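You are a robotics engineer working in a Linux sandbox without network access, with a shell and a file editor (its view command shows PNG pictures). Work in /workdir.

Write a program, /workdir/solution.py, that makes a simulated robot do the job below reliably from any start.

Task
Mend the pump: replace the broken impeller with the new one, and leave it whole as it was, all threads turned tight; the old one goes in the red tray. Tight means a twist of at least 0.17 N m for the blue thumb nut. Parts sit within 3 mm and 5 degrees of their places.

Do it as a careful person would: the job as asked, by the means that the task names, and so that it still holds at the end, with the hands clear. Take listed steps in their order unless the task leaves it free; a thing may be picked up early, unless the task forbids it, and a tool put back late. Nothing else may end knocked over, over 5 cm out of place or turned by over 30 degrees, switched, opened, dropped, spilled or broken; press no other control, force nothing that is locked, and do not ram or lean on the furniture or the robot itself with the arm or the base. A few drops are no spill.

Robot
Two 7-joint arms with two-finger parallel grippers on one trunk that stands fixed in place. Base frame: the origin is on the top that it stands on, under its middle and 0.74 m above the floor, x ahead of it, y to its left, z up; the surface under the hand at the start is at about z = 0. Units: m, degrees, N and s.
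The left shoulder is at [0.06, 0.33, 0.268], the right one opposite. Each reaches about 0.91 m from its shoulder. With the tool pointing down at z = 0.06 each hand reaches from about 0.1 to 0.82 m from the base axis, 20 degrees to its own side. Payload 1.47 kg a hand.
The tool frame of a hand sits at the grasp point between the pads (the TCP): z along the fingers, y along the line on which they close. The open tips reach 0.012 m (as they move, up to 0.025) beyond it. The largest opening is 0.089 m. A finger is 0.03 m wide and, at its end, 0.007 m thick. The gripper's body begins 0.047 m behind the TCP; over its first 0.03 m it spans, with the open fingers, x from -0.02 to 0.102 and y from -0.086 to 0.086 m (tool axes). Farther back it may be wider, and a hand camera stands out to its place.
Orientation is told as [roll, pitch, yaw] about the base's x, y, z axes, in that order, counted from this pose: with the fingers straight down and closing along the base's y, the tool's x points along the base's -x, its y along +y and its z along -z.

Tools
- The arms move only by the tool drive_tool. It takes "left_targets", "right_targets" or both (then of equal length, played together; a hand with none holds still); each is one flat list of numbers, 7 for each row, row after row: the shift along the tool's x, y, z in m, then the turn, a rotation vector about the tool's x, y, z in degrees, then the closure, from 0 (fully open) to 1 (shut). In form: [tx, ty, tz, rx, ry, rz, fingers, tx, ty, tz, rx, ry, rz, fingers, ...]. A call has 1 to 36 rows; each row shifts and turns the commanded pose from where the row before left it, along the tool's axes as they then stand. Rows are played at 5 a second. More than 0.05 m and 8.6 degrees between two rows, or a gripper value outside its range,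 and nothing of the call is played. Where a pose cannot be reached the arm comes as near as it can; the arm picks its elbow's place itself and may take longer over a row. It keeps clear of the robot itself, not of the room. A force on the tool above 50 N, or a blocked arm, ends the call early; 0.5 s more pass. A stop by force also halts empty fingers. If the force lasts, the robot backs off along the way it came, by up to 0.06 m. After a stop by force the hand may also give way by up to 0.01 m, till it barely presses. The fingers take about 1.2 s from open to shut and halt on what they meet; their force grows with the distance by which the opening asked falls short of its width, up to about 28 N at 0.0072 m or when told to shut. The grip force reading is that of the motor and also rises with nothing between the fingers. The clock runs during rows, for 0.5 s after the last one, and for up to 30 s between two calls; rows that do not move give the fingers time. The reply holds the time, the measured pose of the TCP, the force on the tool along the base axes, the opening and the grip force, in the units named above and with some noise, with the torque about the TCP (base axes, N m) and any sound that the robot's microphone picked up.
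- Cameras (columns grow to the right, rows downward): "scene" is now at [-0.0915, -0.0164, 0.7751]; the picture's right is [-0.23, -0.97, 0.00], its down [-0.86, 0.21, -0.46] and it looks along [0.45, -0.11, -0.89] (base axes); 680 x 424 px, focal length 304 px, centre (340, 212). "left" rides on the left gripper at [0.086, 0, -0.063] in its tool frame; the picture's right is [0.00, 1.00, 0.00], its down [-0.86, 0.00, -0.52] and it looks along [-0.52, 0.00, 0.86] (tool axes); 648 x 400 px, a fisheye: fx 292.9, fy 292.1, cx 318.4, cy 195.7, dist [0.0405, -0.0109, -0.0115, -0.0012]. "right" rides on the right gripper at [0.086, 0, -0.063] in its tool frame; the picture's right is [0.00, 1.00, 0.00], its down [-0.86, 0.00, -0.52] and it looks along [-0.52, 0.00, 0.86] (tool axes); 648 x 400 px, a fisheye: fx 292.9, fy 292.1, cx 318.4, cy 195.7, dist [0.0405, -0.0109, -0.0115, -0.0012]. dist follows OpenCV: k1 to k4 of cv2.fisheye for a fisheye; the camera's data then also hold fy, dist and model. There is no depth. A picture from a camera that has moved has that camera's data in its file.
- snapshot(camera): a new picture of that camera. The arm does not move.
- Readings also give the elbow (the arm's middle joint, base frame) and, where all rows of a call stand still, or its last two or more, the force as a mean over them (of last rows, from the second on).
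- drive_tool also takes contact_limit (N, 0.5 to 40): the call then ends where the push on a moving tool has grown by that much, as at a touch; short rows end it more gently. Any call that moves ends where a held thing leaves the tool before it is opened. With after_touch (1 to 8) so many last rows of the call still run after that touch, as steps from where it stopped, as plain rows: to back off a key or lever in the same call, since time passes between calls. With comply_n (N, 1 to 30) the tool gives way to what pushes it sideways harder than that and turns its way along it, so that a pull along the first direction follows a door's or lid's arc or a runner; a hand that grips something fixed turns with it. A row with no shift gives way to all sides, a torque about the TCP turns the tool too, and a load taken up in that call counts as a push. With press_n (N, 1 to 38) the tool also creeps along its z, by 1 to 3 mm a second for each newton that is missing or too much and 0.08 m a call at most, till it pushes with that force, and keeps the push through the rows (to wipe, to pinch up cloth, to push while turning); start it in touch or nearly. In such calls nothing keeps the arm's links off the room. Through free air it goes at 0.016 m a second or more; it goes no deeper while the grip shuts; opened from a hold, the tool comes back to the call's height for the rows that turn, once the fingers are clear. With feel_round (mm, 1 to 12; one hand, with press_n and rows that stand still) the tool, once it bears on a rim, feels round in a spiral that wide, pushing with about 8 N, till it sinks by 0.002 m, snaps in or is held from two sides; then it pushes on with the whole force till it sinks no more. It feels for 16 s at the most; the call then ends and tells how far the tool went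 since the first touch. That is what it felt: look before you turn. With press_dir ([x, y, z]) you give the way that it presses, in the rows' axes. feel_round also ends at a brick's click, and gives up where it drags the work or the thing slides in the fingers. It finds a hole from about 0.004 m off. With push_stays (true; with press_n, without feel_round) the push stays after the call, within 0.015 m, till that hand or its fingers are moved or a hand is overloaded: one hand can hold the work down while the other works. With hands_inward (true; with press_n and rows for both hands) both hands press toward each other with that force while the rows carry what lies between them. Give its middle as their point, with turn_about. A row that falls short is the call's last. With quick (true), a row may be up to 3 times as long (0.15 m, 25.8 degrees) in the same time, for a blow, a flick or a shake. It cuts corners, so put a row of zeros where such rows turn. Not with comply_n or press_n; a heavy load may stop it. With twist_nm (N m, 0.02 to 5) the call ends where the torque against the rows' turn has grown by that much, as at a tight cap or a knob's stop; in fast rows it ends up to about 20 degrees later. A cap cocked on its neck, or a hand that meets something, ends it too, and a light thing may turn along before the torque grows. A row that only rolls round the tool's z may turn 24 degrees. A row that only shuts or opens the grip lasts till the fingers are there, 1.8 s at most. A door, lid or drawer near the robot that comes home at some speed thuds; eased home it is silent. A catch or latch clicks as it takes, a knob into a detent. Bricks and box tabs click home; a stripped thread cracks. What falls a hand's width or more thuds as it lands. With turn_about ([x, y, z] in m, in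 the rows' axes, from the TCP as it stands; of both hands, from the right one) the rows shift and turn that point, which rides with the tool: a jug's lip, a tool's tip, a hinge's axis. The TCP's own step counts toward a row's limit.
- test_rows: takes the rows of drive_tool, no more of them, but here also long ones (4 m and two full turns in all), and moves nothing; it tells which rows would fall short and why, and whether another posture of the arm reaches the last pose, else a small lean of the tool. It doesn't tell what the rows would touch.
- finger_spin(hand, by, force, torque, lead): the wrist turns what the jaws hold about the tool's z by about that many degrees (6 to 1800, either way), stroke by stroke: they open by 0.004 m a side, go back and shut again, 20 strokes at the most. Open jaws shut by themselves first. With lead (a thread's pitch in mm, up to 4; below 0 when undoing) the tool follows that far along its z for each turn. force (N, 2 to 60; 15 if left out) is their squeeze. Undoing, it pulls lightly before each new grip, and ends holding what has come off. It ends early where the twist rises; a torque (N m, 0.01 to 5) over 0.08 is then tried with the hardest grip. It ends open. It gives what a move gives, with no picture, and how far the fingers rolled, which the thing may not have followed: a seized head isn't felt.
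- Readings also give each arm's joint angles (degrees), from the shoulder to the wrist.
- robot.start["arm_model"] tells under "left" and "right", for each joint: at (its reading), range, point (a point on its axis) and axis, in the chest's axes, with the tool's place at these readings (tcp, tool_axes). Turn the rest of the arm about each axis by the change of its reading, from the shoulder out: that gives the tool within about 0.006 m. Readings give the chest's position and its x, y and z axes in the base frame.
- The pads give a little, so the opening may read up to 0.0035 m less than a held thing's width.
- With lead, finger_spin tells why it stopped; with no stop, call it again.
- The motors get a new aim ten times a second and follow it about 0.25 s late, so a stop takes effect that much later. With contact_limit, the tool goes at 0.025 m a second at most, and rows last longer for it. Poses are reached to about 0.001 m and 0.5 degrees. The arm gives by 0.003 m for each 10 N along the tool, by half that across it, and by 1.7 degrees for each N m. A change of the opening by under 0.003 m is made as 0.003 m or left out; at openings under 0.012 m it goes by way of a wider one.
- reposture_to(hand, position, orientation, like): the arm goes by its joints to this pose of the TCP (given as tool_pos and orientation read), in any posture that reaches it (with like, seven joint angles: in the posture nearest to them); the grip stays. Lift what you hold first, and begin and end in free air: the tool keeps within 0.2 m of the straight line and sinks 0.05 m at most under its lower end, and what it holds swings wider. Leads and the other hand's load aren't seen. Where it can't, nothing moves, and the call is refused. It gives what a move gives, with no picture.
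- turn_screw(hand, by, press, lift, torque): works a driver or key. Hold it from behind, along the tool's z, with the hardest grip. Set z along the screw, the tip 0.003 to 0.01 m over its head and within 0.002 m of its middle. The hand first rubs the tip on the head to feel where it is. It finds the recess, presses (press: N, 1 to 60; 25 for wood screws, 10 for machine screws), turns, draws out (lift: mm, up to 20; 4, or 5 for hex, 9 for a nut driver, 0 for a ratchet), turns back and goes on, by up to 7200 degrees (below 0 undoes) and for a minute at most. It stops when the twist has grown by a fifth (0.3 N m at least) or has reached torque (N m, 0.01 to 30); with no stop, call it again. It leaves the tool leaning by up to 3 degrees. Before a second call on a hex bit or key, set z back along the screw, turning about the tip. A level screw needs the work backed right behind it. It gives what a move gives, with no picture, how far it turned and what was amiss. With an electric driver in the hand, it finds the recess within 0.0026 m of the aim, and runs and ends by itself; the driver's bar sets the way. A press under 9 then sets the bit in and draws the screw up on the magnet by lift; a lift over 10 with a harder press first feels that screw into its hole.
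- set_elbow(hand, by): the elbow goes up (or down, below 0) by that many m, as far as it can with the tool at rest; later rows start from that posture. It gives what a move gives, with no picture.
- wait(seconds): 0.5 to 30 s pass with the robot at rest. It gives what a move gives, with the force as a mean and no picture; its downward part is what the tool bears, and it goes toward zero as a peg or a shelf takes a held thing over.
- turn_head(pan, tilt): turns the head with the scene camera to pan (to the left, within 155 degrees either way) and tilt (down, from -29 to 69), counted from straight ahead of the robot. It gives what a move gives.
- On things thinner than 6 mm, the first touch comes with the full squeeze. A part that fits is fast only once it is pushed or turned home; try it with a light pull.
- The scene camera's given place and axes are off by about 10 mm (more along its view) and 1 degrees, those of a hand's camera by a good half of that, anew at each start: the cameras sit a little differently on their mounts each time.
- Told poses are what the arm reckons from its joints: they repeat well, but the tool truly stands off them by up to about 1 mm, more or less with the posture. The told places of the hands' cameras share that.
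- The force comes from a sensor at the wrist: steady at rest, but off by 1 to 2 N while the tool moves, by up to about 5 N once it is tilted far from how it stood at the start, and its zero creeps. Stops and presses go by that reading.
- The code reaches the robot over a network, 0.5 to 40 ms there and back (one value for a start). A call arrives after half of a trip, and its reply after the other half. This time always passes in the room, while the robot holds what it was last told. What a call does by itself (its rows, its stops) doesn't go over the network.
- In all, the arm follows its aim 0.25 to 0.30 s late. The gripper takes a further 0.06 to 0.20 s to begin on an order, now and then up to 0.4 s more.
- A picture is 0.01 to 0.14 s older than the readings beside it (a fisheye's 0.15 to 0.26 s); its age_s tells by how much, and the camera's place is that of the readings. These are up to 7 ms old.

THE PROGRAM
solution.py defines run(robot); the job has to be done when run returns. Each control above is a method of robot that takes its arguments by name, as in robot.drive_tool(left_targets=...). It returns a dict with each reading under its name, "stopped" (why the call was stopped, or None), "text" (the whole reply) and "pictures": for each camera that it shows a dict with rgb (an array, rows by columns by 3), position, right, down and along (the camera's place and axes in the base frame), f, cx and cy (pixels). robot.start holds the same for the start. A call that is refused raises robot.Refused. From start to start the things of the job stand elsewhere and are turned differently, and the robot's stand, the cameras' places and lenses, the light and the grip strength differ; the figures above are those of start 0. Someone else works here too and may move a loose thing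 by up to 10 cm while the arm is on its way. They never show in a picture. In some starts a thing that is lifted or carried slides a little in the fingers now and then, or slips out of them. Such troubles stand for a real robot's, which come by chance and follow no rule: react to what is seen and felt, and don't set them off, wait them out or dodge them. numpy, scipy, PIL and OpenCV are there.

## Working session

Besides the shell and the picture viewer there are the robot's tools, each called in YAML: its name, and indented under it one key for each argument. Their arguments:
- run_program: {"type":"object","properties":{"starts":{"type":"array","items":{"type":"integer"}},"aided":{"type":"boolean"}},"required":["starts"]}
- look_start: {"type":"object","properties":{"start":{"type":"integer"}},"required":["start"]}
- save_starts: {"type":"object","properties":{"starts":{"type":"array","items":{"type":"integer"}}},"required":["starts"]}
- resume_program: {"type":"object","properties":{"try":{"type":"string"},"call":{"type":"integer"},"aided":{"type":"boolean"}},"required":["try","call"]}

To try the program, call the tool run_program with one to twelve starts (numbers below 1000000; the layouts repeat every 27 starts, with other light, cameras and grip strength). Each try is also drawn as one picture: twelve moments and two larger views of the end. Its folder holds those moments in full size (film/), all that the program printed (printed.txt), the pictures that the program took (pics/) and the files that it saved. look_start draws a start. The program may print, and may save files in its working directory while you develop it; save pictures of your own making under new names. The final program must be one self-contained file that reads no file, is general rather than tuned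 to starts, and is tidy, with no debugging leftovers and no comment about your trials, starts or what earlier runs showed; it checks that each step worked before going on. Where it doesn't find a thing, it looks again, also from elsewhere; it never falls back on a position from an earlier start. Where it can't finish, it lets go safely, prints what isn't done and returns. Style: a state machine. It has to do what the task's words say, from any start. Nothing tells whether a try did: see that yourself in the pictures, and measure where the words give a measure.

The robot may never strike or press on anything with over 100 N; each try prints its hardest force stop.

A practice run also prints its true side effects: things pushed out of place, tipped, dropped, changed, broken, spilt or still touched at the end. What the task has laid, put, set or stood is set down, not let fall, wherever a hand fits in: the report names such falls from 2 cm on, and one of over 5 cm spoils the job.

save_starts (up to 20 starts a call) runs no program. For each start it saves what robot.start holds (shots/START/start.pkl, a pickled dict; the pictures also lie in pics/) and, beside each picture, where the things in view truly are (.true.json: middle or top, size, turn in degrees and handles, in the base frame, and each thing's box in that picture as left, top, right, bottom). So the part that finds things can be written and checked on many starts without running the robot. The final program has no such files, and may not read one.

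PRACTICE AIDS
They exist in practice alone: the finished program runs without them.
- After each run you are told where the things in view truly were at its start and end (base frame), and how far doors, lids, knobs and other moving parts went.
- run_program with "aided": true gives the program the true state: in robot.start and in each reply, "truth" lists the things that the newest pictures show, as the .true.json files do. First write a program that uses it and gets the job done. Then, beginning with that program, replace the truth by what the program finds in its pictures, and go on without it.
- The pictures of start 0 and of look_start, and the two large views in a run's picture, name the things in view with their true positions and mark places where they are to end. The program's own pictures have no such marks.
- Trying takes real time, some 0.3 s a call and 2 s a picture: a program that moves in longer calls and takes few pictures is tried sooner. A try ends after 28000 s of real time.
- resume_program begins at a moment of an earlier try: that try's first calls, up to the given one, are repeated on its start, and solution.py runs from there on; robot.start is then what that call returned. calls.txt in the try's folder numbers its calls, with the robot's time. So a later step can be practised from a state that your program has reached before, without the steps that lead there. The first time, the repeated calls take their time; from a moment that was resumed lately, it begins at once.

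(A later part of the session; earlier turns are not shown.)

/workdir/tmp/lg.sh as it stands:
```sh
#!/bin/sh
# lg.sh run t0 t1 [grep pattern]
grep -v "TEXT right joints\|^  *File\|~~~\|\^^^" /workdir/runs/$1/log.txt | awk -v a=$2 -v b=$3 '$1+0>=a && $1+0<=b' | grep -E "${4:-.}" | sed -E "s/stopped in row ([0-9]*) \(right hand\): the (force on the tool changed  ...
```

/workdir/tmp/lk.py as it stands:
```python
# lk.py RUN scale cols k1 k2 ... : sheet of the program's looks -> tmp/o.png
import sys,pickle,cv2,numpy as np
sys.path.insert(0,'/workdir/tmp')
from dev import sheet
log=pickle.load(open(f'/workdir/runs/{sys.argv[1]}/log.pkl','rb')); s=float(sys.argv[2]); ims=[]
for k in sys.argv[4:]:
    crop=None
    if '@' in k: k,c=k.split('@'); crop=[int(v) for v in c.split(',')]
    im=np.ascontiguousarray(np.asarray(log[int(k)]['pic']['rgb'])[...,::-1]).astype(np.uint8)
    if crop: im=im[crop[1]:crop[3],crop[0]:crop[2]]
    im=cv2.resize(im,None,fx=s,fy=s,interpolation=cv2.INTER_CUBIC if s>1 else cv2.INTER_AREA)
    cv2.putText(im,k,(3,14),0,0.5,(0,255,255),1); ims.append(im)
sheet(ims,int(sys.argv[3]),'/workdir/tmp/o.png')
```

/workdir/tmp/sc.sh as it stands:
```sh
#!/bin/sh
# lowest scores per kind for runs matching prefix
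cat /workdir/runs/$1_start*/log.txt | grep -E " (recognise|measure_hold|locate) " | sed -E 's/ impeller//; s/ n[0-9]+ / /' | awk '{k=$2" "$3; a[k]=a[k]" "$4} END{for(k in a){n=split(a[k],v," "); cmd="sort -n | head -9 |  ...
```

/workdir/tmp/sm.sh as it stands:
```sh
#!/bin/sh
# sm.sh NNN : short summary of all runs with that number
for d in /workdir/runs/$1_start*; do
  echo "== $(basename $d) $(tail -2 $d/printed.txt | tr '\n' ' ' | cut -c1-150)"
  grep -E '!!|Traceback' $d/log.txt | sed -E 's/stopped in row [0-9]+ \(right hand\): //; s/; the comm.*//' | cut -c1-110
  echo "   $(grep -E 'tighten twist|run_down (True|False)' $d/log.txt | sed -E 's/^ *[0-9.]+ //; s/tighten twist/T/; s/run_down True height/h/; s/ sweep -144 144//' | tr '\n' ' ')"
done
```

```bash
cd /workdir && grep -E "twist_nm|run_down T" runs/025_start21/log.txt | awk '/run_down/{print n, last; n=0; next}{n++; last=$0}' | sed -E 's/ +[0-9.]+ +#[0-9]+ drive.*Tz/ Tz/; s/stopped in row ([0-9]+).*/row \1/'; tmp/lg.sh 025_start21 397 450 | grep -v "wait" | cut -c1-140 | head -50;  t=$(grep -m1 -- '-> TIGHTEN' runs/025_start21/log.txt | awk '{print int($1)}'); tmp/lg.sh 025_start21 $t 900 | grep -E "Tz|twist" | sed -E 's/.*Tz ([-0-9.]+) gap 0.0([0-9]+).*/\1/' | tr '\n' ' '
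```

```text
8 Tz -0.01 gap 0.0242 J [8, 6, -9] row 7
8 Tz -0.21 gap 0.0246 J [21, 6, -2] row 9
8 Tz -0.05 gap 0.0242 J [42, 23, -20] row 8
 399.5 #208 d1 [185.4,-369.1,84.3] [-0.1,-16.3,165.0] F [0.1,0.8,-0.2] Tz 0.04 gap 0.0324 J [-24,-19,13] 
 399.5 choose [116.0,-72.5,92.1] w3 lean[0.0,-0.0]
 403.4 #210 d16 [115.4,-72.2,91.0] [-0.1,-0.5,-104.8] F [0.1,-0.2,0.4] Tz 0.02 gap 0.0324 J [-72,-67,53] 
 405.2 #211 set_e 0 {'hand': 'right','by': 0.3} [115.9,-72.5,91.0] [-0.1,-0.3,-104.9] F [-0.3,0.2,0.0] Tz 0.02 gap 0.0324 J [-22,-16,14] 
 405.2 TEXT right hand out of reach,approached as far as the arm can: row 1
 406.2 look 0 [115.8,-72.5,91.2] w3 lean[-0.3,0.2]
 406.2 recognise new impeller n1 0.88 [115.8,-72.8,0.1] yaw-13.6 tilt0.0 err[-0.2,0.2,-0.4] tt0 ty-103
 410.3 #214 d16 [116.0,-73.0,91.6] [0.0,-0.1,1.5] F [0.4,-0.1,0.4] Tz 0.01 gap 0.0324 J [-46,-36,-78] 
 411.6 #215 set_e 0 {'hand': 'right','by': 0.3} [115.8,-72.7,90.6] [0.0,-0.1,1.4] F [-0.1,-0.1,-0.1] Tz 0.01 gap 0.0324 J [-12,-9,-97] 
 411.6 TEXT right hand out of reach,approached as far as the arm can: row 1
 412.6 look 1 [115.7,-72.5,90.8] w-104 lean[0.1,-0.1]
 412.6 recognise new impeller n2 0.90 [115.8,-72.6,0.4] yaw-13.5 tilt0.0 err[-0.2,0.4,-0.1] tt0 ty-103
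 413.9 #218 d1 [115.8,-72.5,91.7] [0.1,-0.1,1.4] F [0.3,-0.1,-0.1] Tz 0.01 gap 0.0324 J [-12,-9,-97] 
 416.6 #219 d11 {c5.0} [115.8,-72.9,41.6] [-0.2,-0.1,1.4] F [0.3,0.4,0.1] Tz 0.0 gap 0.0324 J [-13,-8,-98] 
 417.6 look 2 [115.9,-72.6,42.0] w-104 lean[-0.1,-0.1]
 417.6 recognise new impeller n1 0.89 [115.9,-72.5,0.4] yaw-13.2 tilt0.0 err[-0.1,0.5,-0.1] tt0 ty-103
 419.9 #222 d1 [115.9,-72.6,42.0] [-0.1,-0.1,1.4] F [0.2,0.3,0.2] Tz 0.01 gap 0.0156 J [-13,-9,-98] 
 419.9 take new impeller [0.1,0.0,41.6]
 420.8 #223 d2 {c12} [116.0,-72.6,49.0] [-0.1,-0.1,1.4] F [0.0,0.3,0.2] Tz 0.03 gap 0.0156 J [-13,-9,-98] 
 420.8 choose [317.5,-147.6,40.7] w-85 lean[0.0,-0.0]
 424.7 #225 d14 [317.7,-148.1,60.5] [0.2,-0.3,-59.8] F [0.1,-0.1,0.4] Tz 0.01 gap 0.0156 J [-27,-11,-77] 
 425.7 look 3 [317.9,-148.1,60.4] w-85 lean[-0.2,-0.3]
 425.7 measure_hold new impeller 0.86 [0.8,-0.1,41.3] tilt0.7 yaw-165.1 err[-0.3,0.3,0.6] tt0 ty-165
 428.3 #228 d10 {c3.5} [317.9,-147.2,42.2] [0.0,0.0,-59.7] F [-0.1,0.2,0.4] Tz 0.02 gap 0.0152 J [-28,-7,-80] STOP9 as was asked; the comman
 429.2 #229 d1 [317.9,-147.3,42.1] [0.0,0.0,-59.7] F [-0.2,0.3,0.0] Tz 0.02 gap 0.0277 J [-28,-7,-80] 
 430.0 #230 d1 [317.0,-147.0,77.1] [0.0,0.0,-60.2] F [0.2,0.0,0.5] Tz 0.01 gap 0.0277 J [-26,-11,-76] 
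 430.0 release lying loose
 431.0 look 4 [317.3,-147.0,77.0] w-84 lean[-0.1,0.0]
 431.0 recognise new impeller n1 0.92 [317.9,-147.9,0.1] yaw-75.3 tilt0.0 err[-0.1,0.1,-0.4] tt0 ty-165
 431.0 next_state -> FIT_NEW call 232
 431.0 choose [317.9,-147.9,29.7] w-69 lean[0.0,-0.0]
 432.8 #234 d1 [317.9,-147.4,77.1] [-0.1,-0.1,-60.2] F [0.0,-0.2,0.2] Tz 0.02 gap 0.0577 J [-26,-11,-76] 
 432.8 choose [317.9,-147.9,79.7] w-10 lean[0.0,-0.0]
 436.1 #236 d13 [317.9,-147.9,79.5] [-0.1,-0.2,-135.0] F [0.0,0.4,0.0] Tz 0.02 gap 0.0577 J [-10,-4,-7] 
 437.1 look 5 [317.7,-147.6,79.6] w-10 lean[-0.0,0.1]
 437.1 recognise new impeller n1 0.88 [317.4,-147.6,0.1] yaw-75.5 tilt0.0 err[-0.6,0.4,-0.4] tt0 ty-165
 440.5 #239 d12 [317.0,-147.8,79.5] [0.0,-0.2,-75.6] F [-0.2,-0.1,-0.2] Tz 0.01 gap 0.0577 J [-22,-10,-62] 
 441.5 look 6 [317.3,-147.6,79.9] w-69 lean[-0.1,-0.1]
 441.5 recognise new impeller n2 0.89 [317.7,-147.4,0.4] yaw-75.5 tilt0.0 err[-0.3,0.6,-0.1] tt0 ty-165
 442.9 #242 d1 [317.3,-147.6,79.9] [0.1,-0.1,-75.6] F [-0.2,0.1,0.2] Tz 0.01 gap 0.0577 J [-22,-10,-62] 
 445.6 #243 d11 {c5.0} [318.0,-147.5,29.8] [0.1,-0.1,-75.6] F [0.0,-0.2,-0.2] Tz 0.02 gap 0.0577 J [-23,-4,-66] 
 446.6 look 7 [318.1,-147.5,30.0] w-69 lean[-0.1,-0.1]
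 446.6 recognise new impeller n1 0.88 [317.8,-147.5,0.3] yaw-75.8 tilt0.0 err[-0.2,0.5,-0.2] tt0 ty-165
 448.9 #246 d1 [318.1,-147.5,30.1] [0.1,-0.1,-75.6] F [0.1,-0.1,0.1] Tz 0.03 gap 0.0421 J [-23,-4,-66] 
 448.9 take new impeller [0.3,-0.0,29.7]
 449.9 #247 d2 {c12} [318.2,-147.5,38.2] [0.1,-0.1,-75.6] F [0.0,0.2,-0.1] Tz 0.01 gap 0.0421 J [-23,-5,-65] 
 449.9 choose [209.9,-50.0,103.7] w-28 lean[-0.1,-0.1]
0.0 0.01 0.0 0.02 -0.06 0.15 0.22 0.29  832.5 tighten twist 0.27 0.01 -0.01 0.0 0.01 0.0 -0.1 0.27  841.5 tighten twist 0.27 0.01 0.01 0.01 0.02 0.0 0.1 0.04 0.22 0.2 0.35  852.7 tighten twist 0.35 0.01 0.01 0.0 0.01 0.01 0.01 0.01 
```

View /workdir/runs/024_start5/film.png

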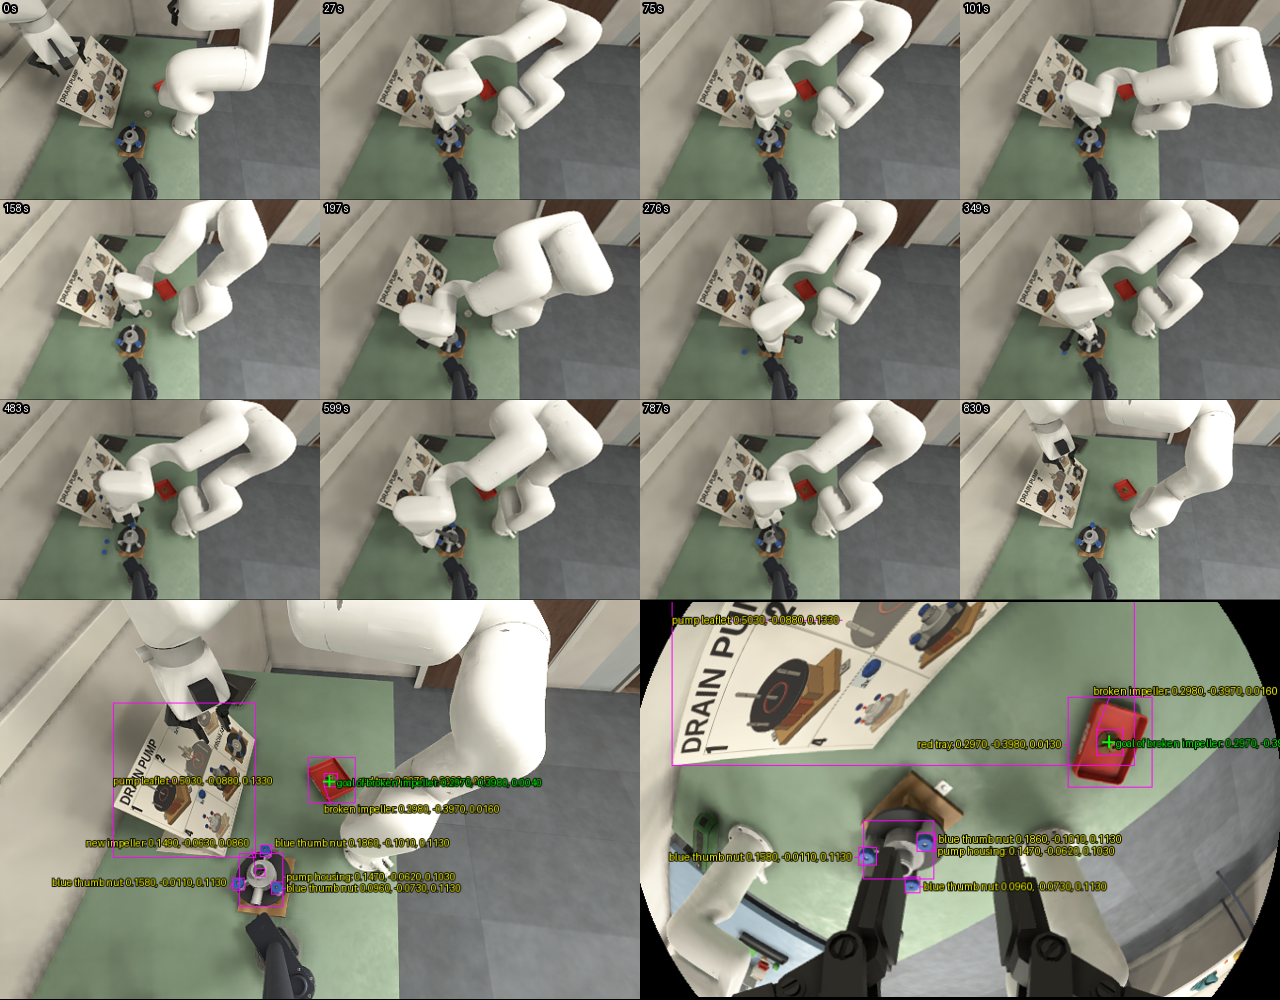

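run_program:
  starts: [108,109,110,112,114,115,117,118,119,120,121,122]
  aided: true

```text
start 108: the program ran to its end; ended at 868 s after 500 calls; force stops 0; side effects: none; picture: runs/026_start108/film.png
truly, at the start (base frame, m): new impeller middle [0.352, -0.229, 0.012], turned -42.0 degrees; pump housing middle [0.26, 0.053, 0.103], turned -90.0 degrees; blue thumb nut middle [0.26, -0.003, 0.113], turned -90.0 degrees; blue thumb nut middle [0.303, 0.08, 0.113], turned -90.0 degrees; blue thumb nut middle [0.217, 0.08, 0.113], turned -90.0 degrees; broken impeller middle [0.26, 0.05, 0.086], turned -90.0 degrees; red tray inside top [0.317, -0.353, 0.004], turned -84.0 degrees; pump leaflet middle [0.526, -0.242, 0.133], turned -98.0 degrees; red tray middle [0.317, -0.353, 0.013], turned -84.0 degrees
truly, at the end (base frame, m): new impeller middle [0.26, 0.05, 0.086], turned 0.0 degrees; pump housing middle [0.26, 0.052, 0.103], turned -90.0 degrees; blue thumb nut middle [0.217, 0.08, 0.113], turned -88.0 degrees; blue thumb nut middle [0.303, 0.08, 0.113], turned -131.0 degrees; blue thumb nut middle [0.26, -0.003, 0.113], turned -104.0 degrees; broken impeller middle [0.318, -0.354, 0.016], turned -165.0 degrees; red tray inside top [0.317, -0.353, 0.004], turned -84.0 degrees; pump leaflet middle [0.526, -0.242, 0.133], turned -98.0 degrees; red tray middle [0.317, -0.353, 0.013], turned -84.0 degrees
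While putting a nut on its stud: the nut is not where it was seen
The pump is mended.
end 868.1

start 109: the program ran to its end; ended at 842 s after 469 calls; force stops 0; side effects: none; picture: runs/026_start109/film.png
truly, at the start (base frame, m): new impeller middle [0.206, -0.24, 0.012], turned 46.0 degrees; pump housing middle [0.26, 0.053, 0.103], turned -90.0 degrees; blue thumb nut middle [0.26, -0.003, 0.113], turned -90.0 degrees; blue thumb nut middle [0.303, 0.08, 0.113], turned -90.0 degrees; blue thumb nut middle [0.217, 0.08, 0.113], turned -90.0 degrees; broken impeller middle [0.26, 0.05, 0.086], turned -90.0 degrees; red tray inside top [0.246, -0.373, 0.004], turned -72.0 degrees; pump leaflet middle [0.465, -0.267, 0.133], turned -93.0 degrees; red tray middle [0.246, -0.373, 0.013], turned -72.0 degrees
truly, at the end (base frame, m): new impeller middle [0.26, 0.05, 0.086], turned 90.0 degrees; pump housing middle [0.26, 0.052, 0.103], turned -90.0 degrees; blue thumb nut middle [0.26, -0.003, 0.113], turned -6.0 degrees; blue thumb nut middle [0.303, 0.08, 0.113], turned -118.0 degrees; blue thumb nut middle [0.217, 0.08, 0.113], turned -40.0 degrees; broken impeller middle [0.254, -0.397, 0.016], turned -165.0 degrees; red tray inside top [0.246, -0.373, 0.004], turned -72.0 degrees; pump leaflet middle [0.465, -0.267, 0.133], turned -93.0 degrees; red tray middle [0.246, -0.373, 0.013], turned -72.0 degrees
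The pump is mended.
end 841.5

start 110: the program ran to its end; ended at 908 s after 517 calls; force stops 0; side effects: none; picture: runs/026_start110/film.png
truly, at the start (base frame, m): new impeller middle [0.256, 0.027, 0.012], turned -135.0 degrees; pump housing middle [0.16, 0.003, 0.103], turned -90.0 degrees; blue thumb nut middle [0.16, -0.053, 0.113], turned -90.0 degrees; blue thumb nut middle [0.203, 0.03, 0.113], turned -90.0 degrees; blue thumb nut middle [0.117, 0.03, 0.113], turned -90.0 degrees; broken impeller middle [0.16, 0.0, 0.086], turned -90.0 degrees; red tray inside top [0.055, -0.185, 0.004], turned -106.0 degrees; pump leaflet middle [0.416, -0.275, 0.133], turned -87.0 degrees
truly, at the end (base frame, m): new impeller middle [0.16, 0.001, 0.086], turned -90.0 degrees; pump housing middle [0.16, 0.003, 0.103], turned -90.0 degrees; blue thumb nut middle [0.16, -0.053, 0.113], turned -76.0 degrees; blue thumb nut middle [0.203, 0.03, 0.113], turned -149.0 degrees; blue thumb nut middle [0.117, 0.03, 0.113], turned -117.0 degrees; broken impeller middle [0.056, -0.188, 0.016], turned -74.0 degrees; red tray inside top [0.055, -0.185, 0.004], turned -106.0 degrees; pump leaflet middle [0.416, -0.275, 0.133], turned -87.0 degrees
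While putting a nut on its stud: the nut is not where it was seen
The pump is mended.
end 908.2

start 112: the program ran to its end; ended at 440 s after 307 calls; force stops 0; side effects: none; picture: runs/026_start112/film.png
truly, at the start (base frame, m): new impeller middle [0.315, 0.089, 0.012], turned -99.0 degrees; pump housing middle [0.21, 0.103, 0.103], turned -90.0 degrees; blue thumb nut middle [0.21, 0.047, 0.113], turned -90.0 degrees; blue thumb nut middle [0.253, 0.13, 0.113], turned -90.0 degrees; blue thumb nut middle [0.167, 0.13, 0.113], turned -90.0 degrees; broken impeller middle [0.21, 0.1, 0.086], turned -90.0 degrees; red tray inside top [0.124, -0.139, 0.004], turned 19.0 degrees; pump leaflet middle [0.415, -0.201, 0.133], turned -100.0 degrees
truly, at the end (base frame, m): new impeller middle [0.315, 0.089, 0.012], turned -99.0 degrees; pump housing middle [0.21, 0.103, 0.103], turned -90.0 degrees; blue thumb nut middle [0.236, -0.045, 0.008], turned -24.0 degrees; blue thumb nut middle [0.337, 0.179, 0.008], turned -99.0 degrees; blue thumb nut middle [0.167, 0.13, 0.113], turned -90.0 degrees; red tray inside top [0.124, -0.139, 0.004], turned 19.0 degrees; pump leaflet middle [0.415, -0.201, 0.133], turned -100.0 degrees; red tray middle [0.124, -0.139, 0.013], turned 19.0 degrees
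While taking a nut off: stopped in row 3 (right hand): the held thing left the tool; the commanded pose is now the measured one
While taking a nut off: there is no room to turn the nut
While taking a nut off: there is no room to turn the nut
While taking a nut off: there is no room to turn the nut
While taking a nut off: there is no room to turn the nut
While taking a nut off: there is no room to turn the nut
While taking a nut off: there is no room to turn the nut
While taking a nut off: there is no room to turn the nut
Not done: nut lying loose, not on its seat; nut lying loose, not on its seat; old impeller on its seat, not in the tray; new impeller lying loose, not on its seat; nut not tightened; nut not tightened; nut not tightened.
end 440.3

start 114: the program ran to its end; ended at 367 s after 190 calls; force stops 0; side effects: none; picture: runs/026_start114/film.png
truly, at the start (base frame, m): new impeller middle [0.122, 0.14, 0.012], turned 32.0 degrees; pump housing middle [0.21, 0.103, 0.103], turned -90.0 degrees; blue thumb nut middle [0.21, 0.047, 0.113], turned -90.0 degrees; blue thumb nut middle [0.253, 0.13, 0.113], turned -90.0 degrees; blue thumb nut middle [0.167, 0.13, 0.113], turned -90.0 degrees; red tray inside top [0.205, -0.203, 0.004], turned -168.0 degrees; pump leaflet middle [0.462, -0.132, 0.133], turned -86.0 degrees; pencil case middle [0.536, 0.525, 0.03], turned -83.0 degrees
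truly, at the end (base frame, m): new impeller middle [0.122, 0.14, 0.012], turned 32.0 degrees; pump housing middle [0.21, 0.103, 0.103], turned -90.0 degrees; blue thumb nut middle [0.207, -0.048, 0.008], turned -23.0 degrees; blue thumb nut middle [0.323, 0.197, 0.008], turned -97.0 degrees; blue thumb nut middle [0.167, 0.13, 0.119], turned -66.0 degrees; red tray inside top [0.205, -0.203, 0.004], turned -168.0 degrees; red tray middle [0.205, -0.203, 0.013], turned -168.0 degrees; pump leaflet middle [0.462, -0.132, 0.133], turned -86.0 degrees
While taking a nut off: the arm falls short of its aim
While recovering: the arm falls short of its aim
While recovering: the arm falls short of its aim
While recovering: the arm falls short of its aim
While recovering: the arm falls short of its aim
While recovering: the arm falls short of its aim
While recovering: the arm falls short of its aim
While recovering: the arm falls short of its aim
While recovering: the arm falls short of its aim
While recovering: the arm falls short of its aim
While recovering: the arm falls short of its aim
Not done: nut lying loose, not on its seat; nut lying loose, not on its seat; old impeller on its seat, not in the tray; new impeller lying loose, not on its seat; nut not tightened; nut not tightened; nut not tightened.
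end 367.2

start 115: the program ran to its end; ended at 894 s after 549 calls; force stops 0; side effects: none; picture: runs/026_start115/film.png
truly, at the start (base frame, m): new impeller middle [0.355, -0.254, 0.012], turned 81.0 degrees; pump housing middle [0.147, -0.062, 0.103], turned -45.0 degrees; blue thumb nut middle [0.186, -0.101, 0.113], turned -45.0 degrees; blue thumb nut middle [0.158, -0.011, 0.113], turned -45.0 degrees; blue thumb nut middle [0.096, -0.073, 0.113], turned -45.0 degrees; broken impeller middle [0.148, -0.064, 0.086], turned -45.0 degrees; red tray inside top [0.403, -0.424, 0.004], turned -27.0 degrees; pump leaflet middle [0.538, -0.084, 0.133], turned -27.0 degrees; red tray middle [0.403, -0.424, 0.013], turned -27.0 degrees
truly, at the end (base frame, m): new impeller middle [0.148, -0.063, 0.086], turned 135.0 degrees; pump housing middle [0.147, -0.062, 0.103], turned -45.0 degrees; blue thumb nut middle [0.186, -0.101, 0.113], turned -30.0 degrees; blue thumb nut middle [0.158, -0.011, 0.113], turned -31.0 degrees; blue thumb nut middle [0.096, -0.073, 0.113], turned -57.0 degrees; broken impeller middle [0.404, -0.424, 0.016], turned -106.0 degrees; red tray inside top [0.403, -0.424, 0.004], turned -27.0 degrees; pump leaflet middle [0.537, -0.088, 0.133], turned -26.0 degrees
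While putting the housing back: there is no room to take hold of the housing
The pump is mended.
end 894.4

start 117: the program ran to its end; ended at 864 s after 470 calls; force stops 0; side effects: none; picture: runs/026_start117/film.png
truly, at the start (base frame, m): new impeller middle [0.321, -0.197, 0.012], turned -154.0 degrees; pump housing middle [0.147, -0.062, 0.103], turned -45.0 degrees; blue thumb nut middle [0.186, -0.101, 0.113], turned -45.0 degrees; blue thumb nut middle [0.158, -0.011, 0.113], turned -45.0 degrees; blue thumb nut middle [0.096, -0.073, 0.113], turned -45.0 degrees; broken impeller middle [0.148, -0.064, 0.086], turned -45.0 degrees; red tray inside top [0.339, -0.44, 0.004], turned -80.0 degrees; pump leaflet middle [0.473, -0.002, 0.133], turned -33.0 degrees; red tray middle [0.339, -0.44, 0.013], turned -80.0 degrees
truly, at the end (base frame, m): new impeller middle [0.149, -0.063, 0.086], turned -135.0 degrees; pump housing middle [0.147, -0.062, 0.103], turned -45.0 degrees; blue thumb nut middle [0.186, -0.101, 0.113], turned -26.0 degrees; blue thumb nut middle [0.158, -0.011, 0.113], turned -92.0 degrees; blue thumb nut middle [0.096, -0.073, 0.113], turned 19.0 degrees; broken impeller middle [0.339, -0.441, 0.016], turned -137.0 degrees; red tray inside top [0.339, -0.44, 0.004], turned -80.0 degrees; pump leaflet middle [0.473, -0.002, 0.133], turned -33.0 degrees
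The pump is mended.
end 863.5

start 118: the program ran to its end; ended at 814 s after 479 calls; force stops 0; side effects: none; picture: runs/026_start118/film.png
truly, at the start (base frame, m): new impeller middle [0.143, -0.219, 0.012], turned 12.0 degrees; pump housing middle [0.21, -0.047, 0.103], turned -90.0 degrees; blue thumb nut middle [0.21, -0.103, 0.113], turned -90.0 degrees; blue thumb nut middle [0.253, -0.02, 0.113], turned -90.0 degrees; blue thumb nut middle [0.167, -0.02, 0.113], turned -90.0 degrees; broken impeller middle [0.21, -0.05, 0.086], turned -90.0 degrees; red tray inside top [0.023, -0.156, 0.004], turned -87.0 degrees; pump leaflet middle [0.506, -0.205, 0.133], turned -101.0 degrees
truly, at the end (base frame, m): new impeller middle [0.21, -0.05, 0.086], turned 0.0 degrees; pump housing middle [0.21, -0.047, 0.103], turned -90.0 degrees; blue thumb nut middle [0.21, -0.103, 0.113], turned -45.0 degrees; blue thumb nut middle [0.253, -0.02, 0.113], turned -111.0 degrees; blue thumb nut middle [0.167, -0.02, 0.113], turned -24.0 degrees; broken impeller middle [0.022, -0.132, 0.016], turned -6.0 degrees; red tray inside top [0.023, -0.156, 0.004], turned -87.0 degrees; pump leaflet middle [0.506, -0.205, 0.133], turned -101.0 degrees
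The pump is mended.
end 814.0

start 119: the program ran to its end; ended at 837 s after 465 calls; force stops 0; side effects: none; picture: runs/026_start119/film.png
truly, at the start (base frame, m): new impeller middle [0.32, -0.011, 0.012], turned -44.0 degrees; pump housing middle [0.26, 0.103, 0.103], turned -90.0 degrees; blue thumb nut middle [0.26, 0.047, 0.113], turned -90.0 degrees; blue thumb nut middle [0.303, 0.13, 0.113], turned -90.0 degrees; blue thumb nut middle [0.217, 0.13, 0.113], turned -90.0 degrees; red tray inside top [0.166, -0.051, 0.004], turned -117.0 degrees; pump leaflet middle [0.546, -0.148, 0.133], turned -88.0 degrees; red tray middle [0.166, -0.051, 0.013], turned -117.0 degrees
truly, at the end (base frame, m): new impeller middle [0.26, 0.1, 0.086], turned 0.0 degrees; pump housing middle [0.26, 0.103, 0.103], turned -90.0 degrees; blue thumb nut middle [0.26, 0.047, 0.113], turned 39.0 degrees; blue thumb nut middle [0.303, 0.13, 0.113], turned -119.0 degrees; blue thumb nut middle [0.217, 0.13, 0.113], turned -60.0 degrees; broken impeller middle [0.166, -0.051, 0.016], turned -90.0 degrees; red tray inside top [0.166, -0.051, 0.004], turned -117.0 degrees; pump leaflet middle [0.546, -0.148, 0.133], turned -88.0 degrees; red tray middle [0.166, -0.051, 0.013], turned -117.0 degrees
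The pump is mended.
end 837.4

start 120: the program ran to its end; ended at 858 s after 471 calls; force stops 0; side effects: none; picture: runs/026_start120/film.png
truly, at the start (base frame, m): new impeller middle [0.371, -0.205, 0.012], turned -110.0 degrees; pump housing middle [0.147, -0.062, 0.103], turned -45.0 degrees; blue thumb nut middle [0.186, -0.101, 0.113], turned -45.0 degrees; blue thumb nut middle [0.158, -0.011, 0.113], turned -45.0 degrees; blue thumb nut middle [0.096, -0.073, 0.113], turned -45.0 degrees; broken impeller middle [0.148, -0.064, 0.086], turned -45.0 degrees; red tray inside top [0.371, -0.371, 0.004], turned 45.0 degrees; pump leaflet middle [0.496, -0.006, 0.133], turned -57.0 degrees; red tray middle [0.371, -0.371, 0.013], turned 45.0 degrees
truly, at the end (base frame, m): new impeller middle [0.149, -0.063, 0.086], turned -45.0 degrees; pump housing middle [0.147, -0.061, 0.103], turned -45.0 degrees; blue thumb nut middle [0.186, -0.101, 0.113], turned -8.0 degrees; blue thumb nut middle [0.158, -0.011, 0.113], turned -43.0 degrees; blue thumb nut middle [0.096, -0.073, 0.113], turned -107.0 degrees; broken impeller middle [0.372, -0.371, 0.016], turned -75.0 degrees; red tray inside top [0.371, -0.371, 0.004], turned 45.0 degrees; pump leaflet middle [0.496, -0.006, 0.133], turned -57.0 degrees; red tray middle [0.371, -0.371, 0.013], turned 45.0 degrees
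The pump is mended.
end 858.5

start 121: the program ran to its end; ended at 915 s after 502 calls; force stops 0; side effects: none; picture: runs/026_start121/film.png
truly, at the start (base frame, m): new impeller middle [0.249, -0.147, 0.012], turned 2.0 degrees; pump housing middle [0.21, 0.103, 0.103], turned -90.0 degrees; blue thumb nut middle [0.21, 0.047, 0.113], turned -90.0 degrees; blue thumb nut middle [0.253, 0.13, 0.113], turned -90.0 degrees; blue thumb nut middle [0.167, 0.13, 0.113], turned -90.0 degrees; broken impeller middle [0.21, 0.1, 0.086], turned -90.0 degrees; red tray inside top [0.085, -0.16, 0.004], turned -125.0 degrees; pump leaflet middle [0.484, -0.016, 0.133], turned -91.0 degrees
truly, at the end (base frame, m): new impeller middle [0.21, 0.1, 0.086], turned 90.0 degrees; pump housing middle [0.21, 0.103, 0.103], turned -90.0 degrees; blue thumb nut middle [0.21, 0.047, 0.113], turned 16.0 degrees; blue thumb nut middle [0.253, 0.13, 0.113], turned -26.0 degrees; blue thumb nut middle [0.167, 0.13, 0.113], turned -41.0 degrees; broken impeller middle [0.1, -0.141, 0.016], turned -146.0 degrees; red tray inside top [0.085, -0.16, 0.004], turned -125.0 degrees; pump leaflet middle [0.484, -0.016, 0.133], turned -91.0 degrees; red tray middle [0.085, -0.16, 0.013], turned -125.0 degrees
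While putting a nut on its stud: the nut is not where it was seen
The pump is mended.
end 914.9

start 122: the program ran to its end; ended at 838 s after 467 calls; force stops 0; side effects: none; picture: runs/026_start122/film.png
truly, at the start (base frame, m): new impeller middle [0.334, -0.053, 0.012], turned 98.0 degrees; pump housing middle [0.26, 0.103, 0.103], turned -90.0 degrees; blue thumb nut middle [0.26, 0.047, 0.113], turned -90.0 degrees; blue thumb nut middle [0.303, 0.13, 0.113], turned -90.0 degrees; blue thumb nut middle [0.217, 0.13, 0.113], turned -90.0 degrees; broken impeller middle [0.26, 0.1, 0.086], turned -90.0 degrees; red tray inside top [0.229, -0.241, 0.004], turned 25.0 degrees; pump leaflet middle [0.545, -0.166, 0.133], turned -71.0 degrees; red tray middle [0.229, -0.241, 0.013], turned 25.0 degrees
truly, at the end (base frame, m): new impeller middle [0.26, 0.1, 0.086], turned 90.0 degrees; pump housing middle [0.26, 0.103, 0.103], turned -90.0 degrees; blue thumb nut middle [0.26, 0.047, 0.113], turned -25.0 degrees; blue thumb nut middle [0.303, 0.13, 0.113], turned -97.0 degrees; blue thumb nut middle [0.217, 0.13, 0.113], turned 2.0 degrees; broken impeller middle [0.253, -0.232, 0.016], turned -134.0 degrees; red tray inside top [0.229, -0.241, 0.004], turned 25.0 degrees; pump leaflet middle [0.545, -0.166, 0.133], turned -71.0 degrees; red tray middle [0.229, -0.241, 0.013], turned 25.0 degrees
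The pump is mended.
end 837.9
```

```bash
cd /workdir
tmp/sc.sh 026
```

```text
locate new (12): 0.86 0.86 0.86 0.87 0.87 0.87 0.90 0.90 0.90 
locate nut (6): 0.83 0.84 0.85 0.86 0.89 0.89 
locate tray (12): 0.78 0.79 0.80 0.80 0.81 0.81 0.81 0.82 0.82 
measure_hold housing (20): 0.72 0.73 0.76 0.76 0.76 0.77 0.78 0.78 0.78 
measure_hold new (11): 0.78 0.78 0.79 0.83 0.83 0.84 0.84 0.85 0.85 
measure_hold nut (64): 0.75 0.82 0.83 0.83 0.83 0.83 0.83 0.84 0.84 
recognise housing (61): 0.73 0.75 0.77 0.79 0.79 0.79 0.79 0.79 0.80 
recognise new (52): 0.76 0.80 0.81 0.81 0.82 0.82 0.83 0.83 0.83 
recognise nut (212): 0.00 0.00 0.00 0.00 0.00 0.77 0.77 0.78 0.79 
recognise tray (12): 0.76 0.77 0.77 0.78 0.79 0.79 0.80 0.80 0.82 
```

```bash
cd /workdir && tmp/lg.sh 026_start114 330 370 | cut -c1-150 | head -24; grep -m3 "test_rows" runs/026_start114/log.txt; echo; t=$(grep '!!' runs/026_start112/log.txt | head -1 | awk '{print int($1)}'); tmp/lg.sh 026_start112 $((t-12)) $((t+1)); tmp/lg.sh 026_start112 $((t+1)) 360 "!!|test_rows|locate|next_state" | head -20
```

```text
 331.5 #161 d14 [167.3,130.6,137.8] [0.0,0.1,112.3] F [-0.2,-0.2,0.3] Tz -0.01 gap 0.034 J [24,-4,148] 
 333.4 #162 d1 [166.5,130.8,138.0] [0.1,0.1,112.4] F [-0.3,-0.3,0.3] Tz -0.01 gap 0.0248 J [25,-4,148] 
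 336.6 #163 d13 [166.1,130.5,138.7] [0.1,0.0,40.8] F [0.0,-2.1,0.8] Tz 0.0 gap 0.0248 J [52,-11,-135] 
 337.8 #164 d3 [166.1,130.5,138.7] [0.1,-0.1,40.7] F [0.5,1.0,-5.7] Tz 0.02 gap 0.0248 J [52,-11,-135] 
 342.0 #165 d14 [166.3,130.5,138.2] [0.1,0.1,112.2] F [0.0,-0.2,0.1] Tz 0.0 gap 0.0337 J [25,-4,148] 
 343.7 #166 d1 [166.3,130.5,138.3] [0.1,0.1,112.7] F [0.0,0.2,0.2] Tz -0.03 gap 0.0245 J [25,-4,148] 
 345.9 #167 d13 [166.1,130.9,138.7] [0.2,0.0,-78.3] F [-0.3,-0.2,0.4] Tz -0.01 gap 0.0245 J [39,-8,-19] 
 345.9 TEXT right hand out of reach,approached as far as the arm can: row 8 (row 8: the arm would meet the other arm; short by 0.0 m and 8.0 degrees)
 345.9 !! remove_nut: the arm falls short of its aim
 348.1 #169 d1 [166.2,130.8,138.7] [0.2,0.0,-78.5] F [-0.2,-0.1,0.0] Tz -0.01 gap 0.0364 J [39,-8,-19] 
 348.9 #170 d22 [166.2,130.8,138.7] [0.2,0.0,-78.5] F [-0.1,-0.1,0.1] Tz -0.02 gap 0.0364 J [39,-8,-19] 
 348.9 TEXT right hand out of reach,approached as far as the arm can: row 1 (row 1: the arm would meet the other arm; short by 0.034 m and 0.0 degrees
 348.9 !! recover: the arm falls short of its aim
 350.7 #172 d23 [166.2,130.9,138.7] [0.2,0.0,-78.5] F [-0.1,-0.2,0.2] Tz -0.01 gap 0.0364 J [39,-8,-19] 
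 350.7 TEXT right hand out of reach,approached as far as the arm can: row 1 (row 1: the arm would meet the other arm; short by 0.034 m and 0.0 degrees
 350.7 !! recover: the arm falls short of its aim
 352.5 #174 d22 [166.2,130.9,138.7] [0.2,0.0,-78.5] F [-0.1,-0.2,0.1] Tz -0.01 gap 0.0364 J [39,-8,-19] 
 352.5 TEXT right hand out of reach,approached as far as the arm can: row 1 (row 1: the arm would meet the other arm; short by 0.034 m and 0.0 degrees
 352.5 !! recover: the arm falls short of its aim
 354.4 #176 d22 [166.2,130.9,138.7] [0.2,0.0,-78.5] F [-0.3,0.0,0.2] Tz -0.02 gap 0.0364 J [39,-8,-19] 
 354.4 TEXT right hand out of reach,approached as far as the arm can: row 1 (row 1: the arm would meet the other arm; short by 0.034 m and 0.0 degrees
 354.4 !! recover: the arm falls short of its aim
 356.2 #178 d23 [166.2,130.9,138.7] [0.2,0.0,-78.5] F [-0.2,-0.2,0.2] Tz -0.01 gap 0.0364 J [39,-8,-19] 
 356.2 TEXT right hand out of reach,approached as far as the arm can: row 1 (row 1: the arm would meet the other arm; short by 0.034 m and 0.0 degrees

 66.2 #45 d1 [229.6,125.4,170.1] [-0.1,-0.2,131.8] F [-0.3,0.0,-0.1] Tz -0.01 gap 0.0396 J [112,18,104] 
 68.0 #46 d6 [210.4,46.6,164.2] [0.2,-0.1,104.2] F [-0.1,0.0,0.1] Tz 0.0 gap 0.0396 J [116,-19,159] 
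 68.9 #47 set_e 0 {'hand': 'right','by': 0.3} [210.4,46.3,164.2] [0.2,0.0,104.2] F [-0.1,-0.1,0.3] Tz 0.0 gap 0.0396 J [125,-13,154] 
 68.9 TEXT right hand out of reach,approached as far as the arm can: row 1
 70.7 #48 d6 {c5.0} [210.3,46.3,134.2] [0.2,0.0,104.2] F [-0.2,0.0,0.4] Tz 0.0 gap 0.0396 J [121,-10,151] 
 72.6 #49 d1 [210.5,46.3,134.2] [0.2,0.0,104.2] F [-0.2,-0.1,0.3] Tz -0.01 gap 0.0244 J [122,-10,151] 
 75.5 #50 d12 [209.7,47.0,136.1] [0.1,0.1,32.6] F [-3.1,2.2,2.6] Tz -0.01 gap 0.024 J [100,-58,-101] 
 76.7 #51 d3 [209.6,47.0,136.1] [0.1,0.1,32.6] F [-3.1,3.9,-1.3] Tz 0.0 gap 0.024 J [100,-58,-101] 
 76.7 take nut [-0.5,-0.0,29.9]
 76.7 choose [237.2,-47.1,29.9] w-77 lean[0.0,-0.0]
 78.4 #53 d12 [213.5,32.8,168.1] [0.0,0.1,21.5] F [-0.2,-0.2,0.0] Tz 0.01 gap 0.0168 J [106,-53,-93] STOP3 held thing left the tool; the 
 78.4 !! remove_nut: STOP3 held thing left the tool; the 
 96.2 next_state -> SEARCH call 66
 105.6 locate nut n2 0.89 [211.2,46.5,104.4] yaw-0.1 tilt3.7 err[0.8,-0.8,-2.1] tt0 ty-163
 105.6 next_state -> REMOVE_NUT call 76
 199.3 next_state -> REMOVE_NUT call 118
 303.2 next_state -> REMOVE_NUT call 164
 303.2 test_rows right hand would fall short: row 4,5,6,7,8,9,10,11,12,13,14,15,16,17,18 (row 4: the arm would me
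 303.2 test_rows right hand would fall short: row 4,5,6,7,8,9,10,11,12,13,14,15,16 (row 4: the arm would meet the o
 303.2 test_rows right hand would fall short: row 3,4,5,6,7,8,9,10,11,12,13,14,15 (row 3: the arm would meet the ot
 303.2 test_rows right hand would fall short: row 3,4,5,6,7,8,9,10,11,12,13 (row 3: the arm would meet the other arm;
 303.2 test_rows right hand would fall short: row 4,5,6,7,8,9,10,11,12,13,14 (row 4: the arm would meet the other arm
 303.2 test_rows right hand would fall short: row 2,3,4,5,6,7,8,9,10,11,12 (row 2: the arm would meet the other arm; 
 303.2 test_rows right hand would fall short: row 2,3,4,5,6,7,8 (row 2: the arm would meet the other arm; short by 0.034 
 303.2 !! remove_nut: there is no room to turn the nut
 322.0 next_state -> REMOVE_NUT call 184
 322.0 test_rows right hand would fall short: row 15,16,17,18,19,20 (row 15: the arm would meet the other arm; short by 0.
 322.0 test_rows right hand would fall short: row 15,16,17,18 (row 15: the arm would meet the other arm; short by 0.0 m and 
 322.0 test_rows right hand would fall short: row 3,4,5,6,7,8,9,10,11,12,13,14,15,16 (row 3: the arm would meet th
 322.0 test_rows right hand would fall short: row 3,4,5,6,7,8,9,10,11,12,13,14 (row 3: the arm would meet the other 
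 322.0 test_rows right hand would fall short: row 15,16 (row 15: the arm would meet the other arm; short by 0.0 m and 20.0 deg
 322.0 test_rows right hand would fall short: row 3,4,5,8,9,10,11,12,13 (row 3: the arm would meet the other arm; short
```

```bash
cd /workdir && t=$(grep '!!' runs/026_start115/log.txt | head -1 | awk '{print int($1)}'); tmp/lg.sh 026_start115 340 380 | cut -c1-140 | head -30;  tmp/lg.sh 026_start115 $((t-1)) $((t+50)) | grep -v test_rows | cut -c1-140 | head -30
```

```text
 343.6 #164 d15 [96.4,-72.2,138.5] [0.0,-0.1,117.5] F [-0.6,-0.2,-0.2] Tz 0.01 gap 0.0341 J [2,1,143] 
 345.6 #165 d1 [96.0,-72.6,138.1] [0.0,-0.1,118.0] F [-0.5,-0.2,0.0] Tz 0.01 gap 0.0247 J [2,1,143] 
 348.8 #166 d13 [96.7,-72.3,139.3] [0.0,0.3,45.9] F [-0.4,0.3,-0.5] Tz 0.01 gap 0.0247 J [-54,-46,-106] 
 350.0 #167 d3 [96.6,-72.3,141.4] [0.0,0.3,45.7] F [-0.6,-0.1,-0.5] Tz 0.0 gap 0.0247 J [-53,-46,-106] 
 350.0 take nut [0.6,0.0,27.5]
 350.0 choose [253.0,42.0,27.5] w-72 lean[0.0,-0.0]
 354.3 #169 d15 [253.7,42.2,47.5] [0.1,-0.1,-45.2] F [-0.6,-0.1,0.0] Tz 0.01 gap 0.0247 J [-112,-42,-42] 
 355.2 #170 set_e 0 {'hand': 'right','by': 0.3} [253.3,41.8,47.2] [0.0,-0.1,-45.2] F [-0.5,-0.1,0.0] Tz 0.01 gap 0.0247 J [-112,-42,-42] 
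 355.2 TEXT right hand out of reach,approached as far as the arm can: row 1
 356.2 look 15 [253.3,41.9,47.2] w-72 lean[-0.1,-0.1]
 356.2 measure_hold nut 0.83 [0.5,-0.0,27.2] tilt0.5 yaw35.9 err[-0.1,0.2,0.5] tt0 ty7
 358.8 #173 d10 {c3.5} [252.7,42.8,27.5] [0.0,-0.1,-45.2] F [-0.6,0.0,0.4] Tz 0.02 gap 0.0247 J [-112,-53,-34] STOP9 as was asked; the comma
 360.0 #174 d1 [253.6,42.2,27.7] [0.0,-0.1,-45.2] F [-0.5,-0.2,0.2] Tz 0.01 gap 0.0369 J [-112,-53,-34] 
 360.8 #175 d1 [252.6,41.8,62.0] [0.1,-0.1,-45.2] F [-0.3,-0.1,0.0] Tz 0.01 gap 0.0369 J [-103,-48,-38] 
 360.8 release lying loose
 361.9 look 16 [252.8,41.9,62.0] w-72 lean[-0.1,-0.1]
 361.9 recognise nut n1 0.89 [253.7,42.1,-0.1] yaw98.9 tilt0.0 err[-0.3,0.1,-0.6] tt0 ty7
 361.9 next_state -> REMOVE_HOUSING call 177
 361.9 choose [148.4,-63.7,134.5] w-18 lean[0.0,-0.0]
 363.8 #179 d1 [252.8,41.9,62.0] [0.0,-0.1,-45.2] F [-0.7,0.2,0.0] Tz 0.01 gap 0.0497 J [-103,-48,-38] 
 366.4 #180 d10 [148.7,-64.1,164.6] [0.0,0.3,-90.0] F [-0.7,-0.1,-0.2] Tz 0.0 gap 0.0497 J [-42,-33,9] 
 367.7 #181 set_e 0 {'hand': 'right','by': 0.3} [148.9,-63.9,164.5] [-0.1,0.2,-90.0] F [-0.7,-0.1,-0.3] Tz 0.01 gap 0.0497 J [-16,-11,-9] 
 367.7 TEXT right hand out of reach,approached as far as the arm can: row 1
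 369.4 #182 d6 {c5.0} [148.8,-63.9,134.7] [-0.1,0.2,-90.0] F [-0.7,0.1,0.2] Tz 0.01 gap 0.0497 J [-17,-12,-10] 
 371.4 #183 d1 [148.8,-64.0,134.7] [-0.1,0.2,-90.0] F [-0.5,0.0,0.2] Tz 0.0 gap 0.0335 J [-17,-12,-10] 
 371.4 take housing [0.0,0.1,60.7]
 374.4 #184 d12 {c12} [149.3,-64.0,180.7] [-0.1,0.2,-90.0] F [-0.5,0.1,-1.0] Tz 0.0 gap 0.0335 J [-15,-10,-10] 
 374.4 choose [291.8,144.9,60.9] w-11 lean[0.0,-0.0]
 378.4 #186 d13 [292.8,145.2,81.3] [-0.2,0.0,-105.3] F [-0.7,-0.2,-0.7] Tz 0.02 gap 0.0335 J [-21,12,-19] 
 379.4 look 17 [292.6,145.1,81.4] w-11 lean[0.1,0.2]
 442.2 #235 d1 [148.4,-64.1,139.2] [0.1,0.5,-45.1] F [-0.9,0.1,0.2] Tz 0.02 gap 0.0541 J [-116,65,-118] 
 442.2 release lying loose
 443.2 look 25 [148.2,-64.0,138.8] w-63 lean[0.4,0.4]
 443.2 recognise new impeller n1 0.91 [148.2,-63.9,74.3] yaw135.0 tilt0.0 err[0.2,-0.9,-0.2] tt0 ty135
 443.2 next_state -> FIT_HOUSING call 237
 443.2 choose none
 443.2 choose none
 443.2 !! fit_housing: there is no room to take hold of the housing
 452.1 #299 d16 [291.4,-379.7,359.5] [0.2,0.2,-134.6] F [-0.3,0.1,-0.3] Tz 0.02 gap 0.0541 J [-152,24,-92] 
 453.4 #300 set_e 0 {'hand': 'right','by': 0.3} [291.3,-379.6,359.2] [0.2,0.2,-134.6] F [-0.6,0.0,0.1] Tz 0.01 gap 0.0541 J [-165,11,-73] 
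 453.4 TEXT right hand out of reach,approached as far as the arm can: row 1
 454.5 look 26 [291.3,-379.5,359.4] w-57 lean[0.0,-0.3]
 457.2 #303 d10 [290.3,-139.6,360.0] [0.1,-0.2,-135.2] F [-0.4,0.0,-0.1] Tz 0.02 gap 0.0541 J [-139,35,-48] 
 458.5 #304 set_e 0 {'hand': 'right','by': 0.3} [290.5,-139.5,360.0] [0.0,-0.1,-135.2] F [-0.3,-0.1,0.0] Tz 0.03 gap 0.0541 J [-149,21,-30] 
 458.5 TEXT right hand out of reach,approached as far as the arm can: row 1
 459.5 look 27 [290.3,-139.4,360.0] w-5 lean[-0.1,0.1]
 462.1 #307 d9 [229.5,60.4,360.3] [-0.3,0.1,-95.1] F [-0.5,-0.3,0.1] Tz 0.02 gap 0.0541 J [-117,37,-50] 
 463.3 #308 set_e 0 {'hand': 'right','by': 0.3} [229.9,60.1,360.2] [0.0,-0.1,-94.7] F [-0.4,0.1,0.0] Tz 0.02 gap 0.0541 J [-122,19,-36] 
 463.3 TEXT right hand out of reach,approached as far as the arm can: row 1
 464.3 look 28 [229.9,60.0,360.3] w-19 lean[-0.1,-0.1]
 464.3 recognise nut n3 0.87 [267.6,-152.5,0.1] yaw-150.2 tilt0.0 err[-0.4,-0.5,-0.4] tt0 ty-2
 464.3 recognise nut n3 0.85 [197.6,76.8,-0.1] yaw-12.1 tilt0.0 err[-0.4,-0.2,-0.6] tt0 ty-13
 464.3 recognise nut n3 0.85 [252.9,42.1,-0.1] yaw98.9 tilt0.0 err[-1.1,0.1,-0.6] tt0 ty7
 464.3 recognise housing n3 0.87 [292.5,145.4,0.0] yaw-60.1 tilt0.0 err[-0.0,0.0,0.2] tt0 ty-60
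 464.3 recognise tray n3 0.82 [404.5,-423.3,0.4] yaw153.1 tilt0.0 truth none
 464.3 next_state -> FIT_HOUSING call 310
 464.3 choose [292.5,145.4,60.5] w-11 lean[0.0,-0.0]
 467.5 #312 d1 [229.9,60.0,360.2] [0.1,-0.1,-94.7] F [-0.3,0.1,-0.1] Tz 0.02 gap 0.0491 J [-122,19,-36] 
 467.5 choose [292.5,145.4,110.5] w49 lean[0.0,-0.0]
 470.7 #314 d12 [292.4,145.3,110.5] [-0.3,-0.2,-164.9] F [-0.6,-0.3,-0.2] Tz 0.02 gap 0.0491 J [-75,53,15] 
```

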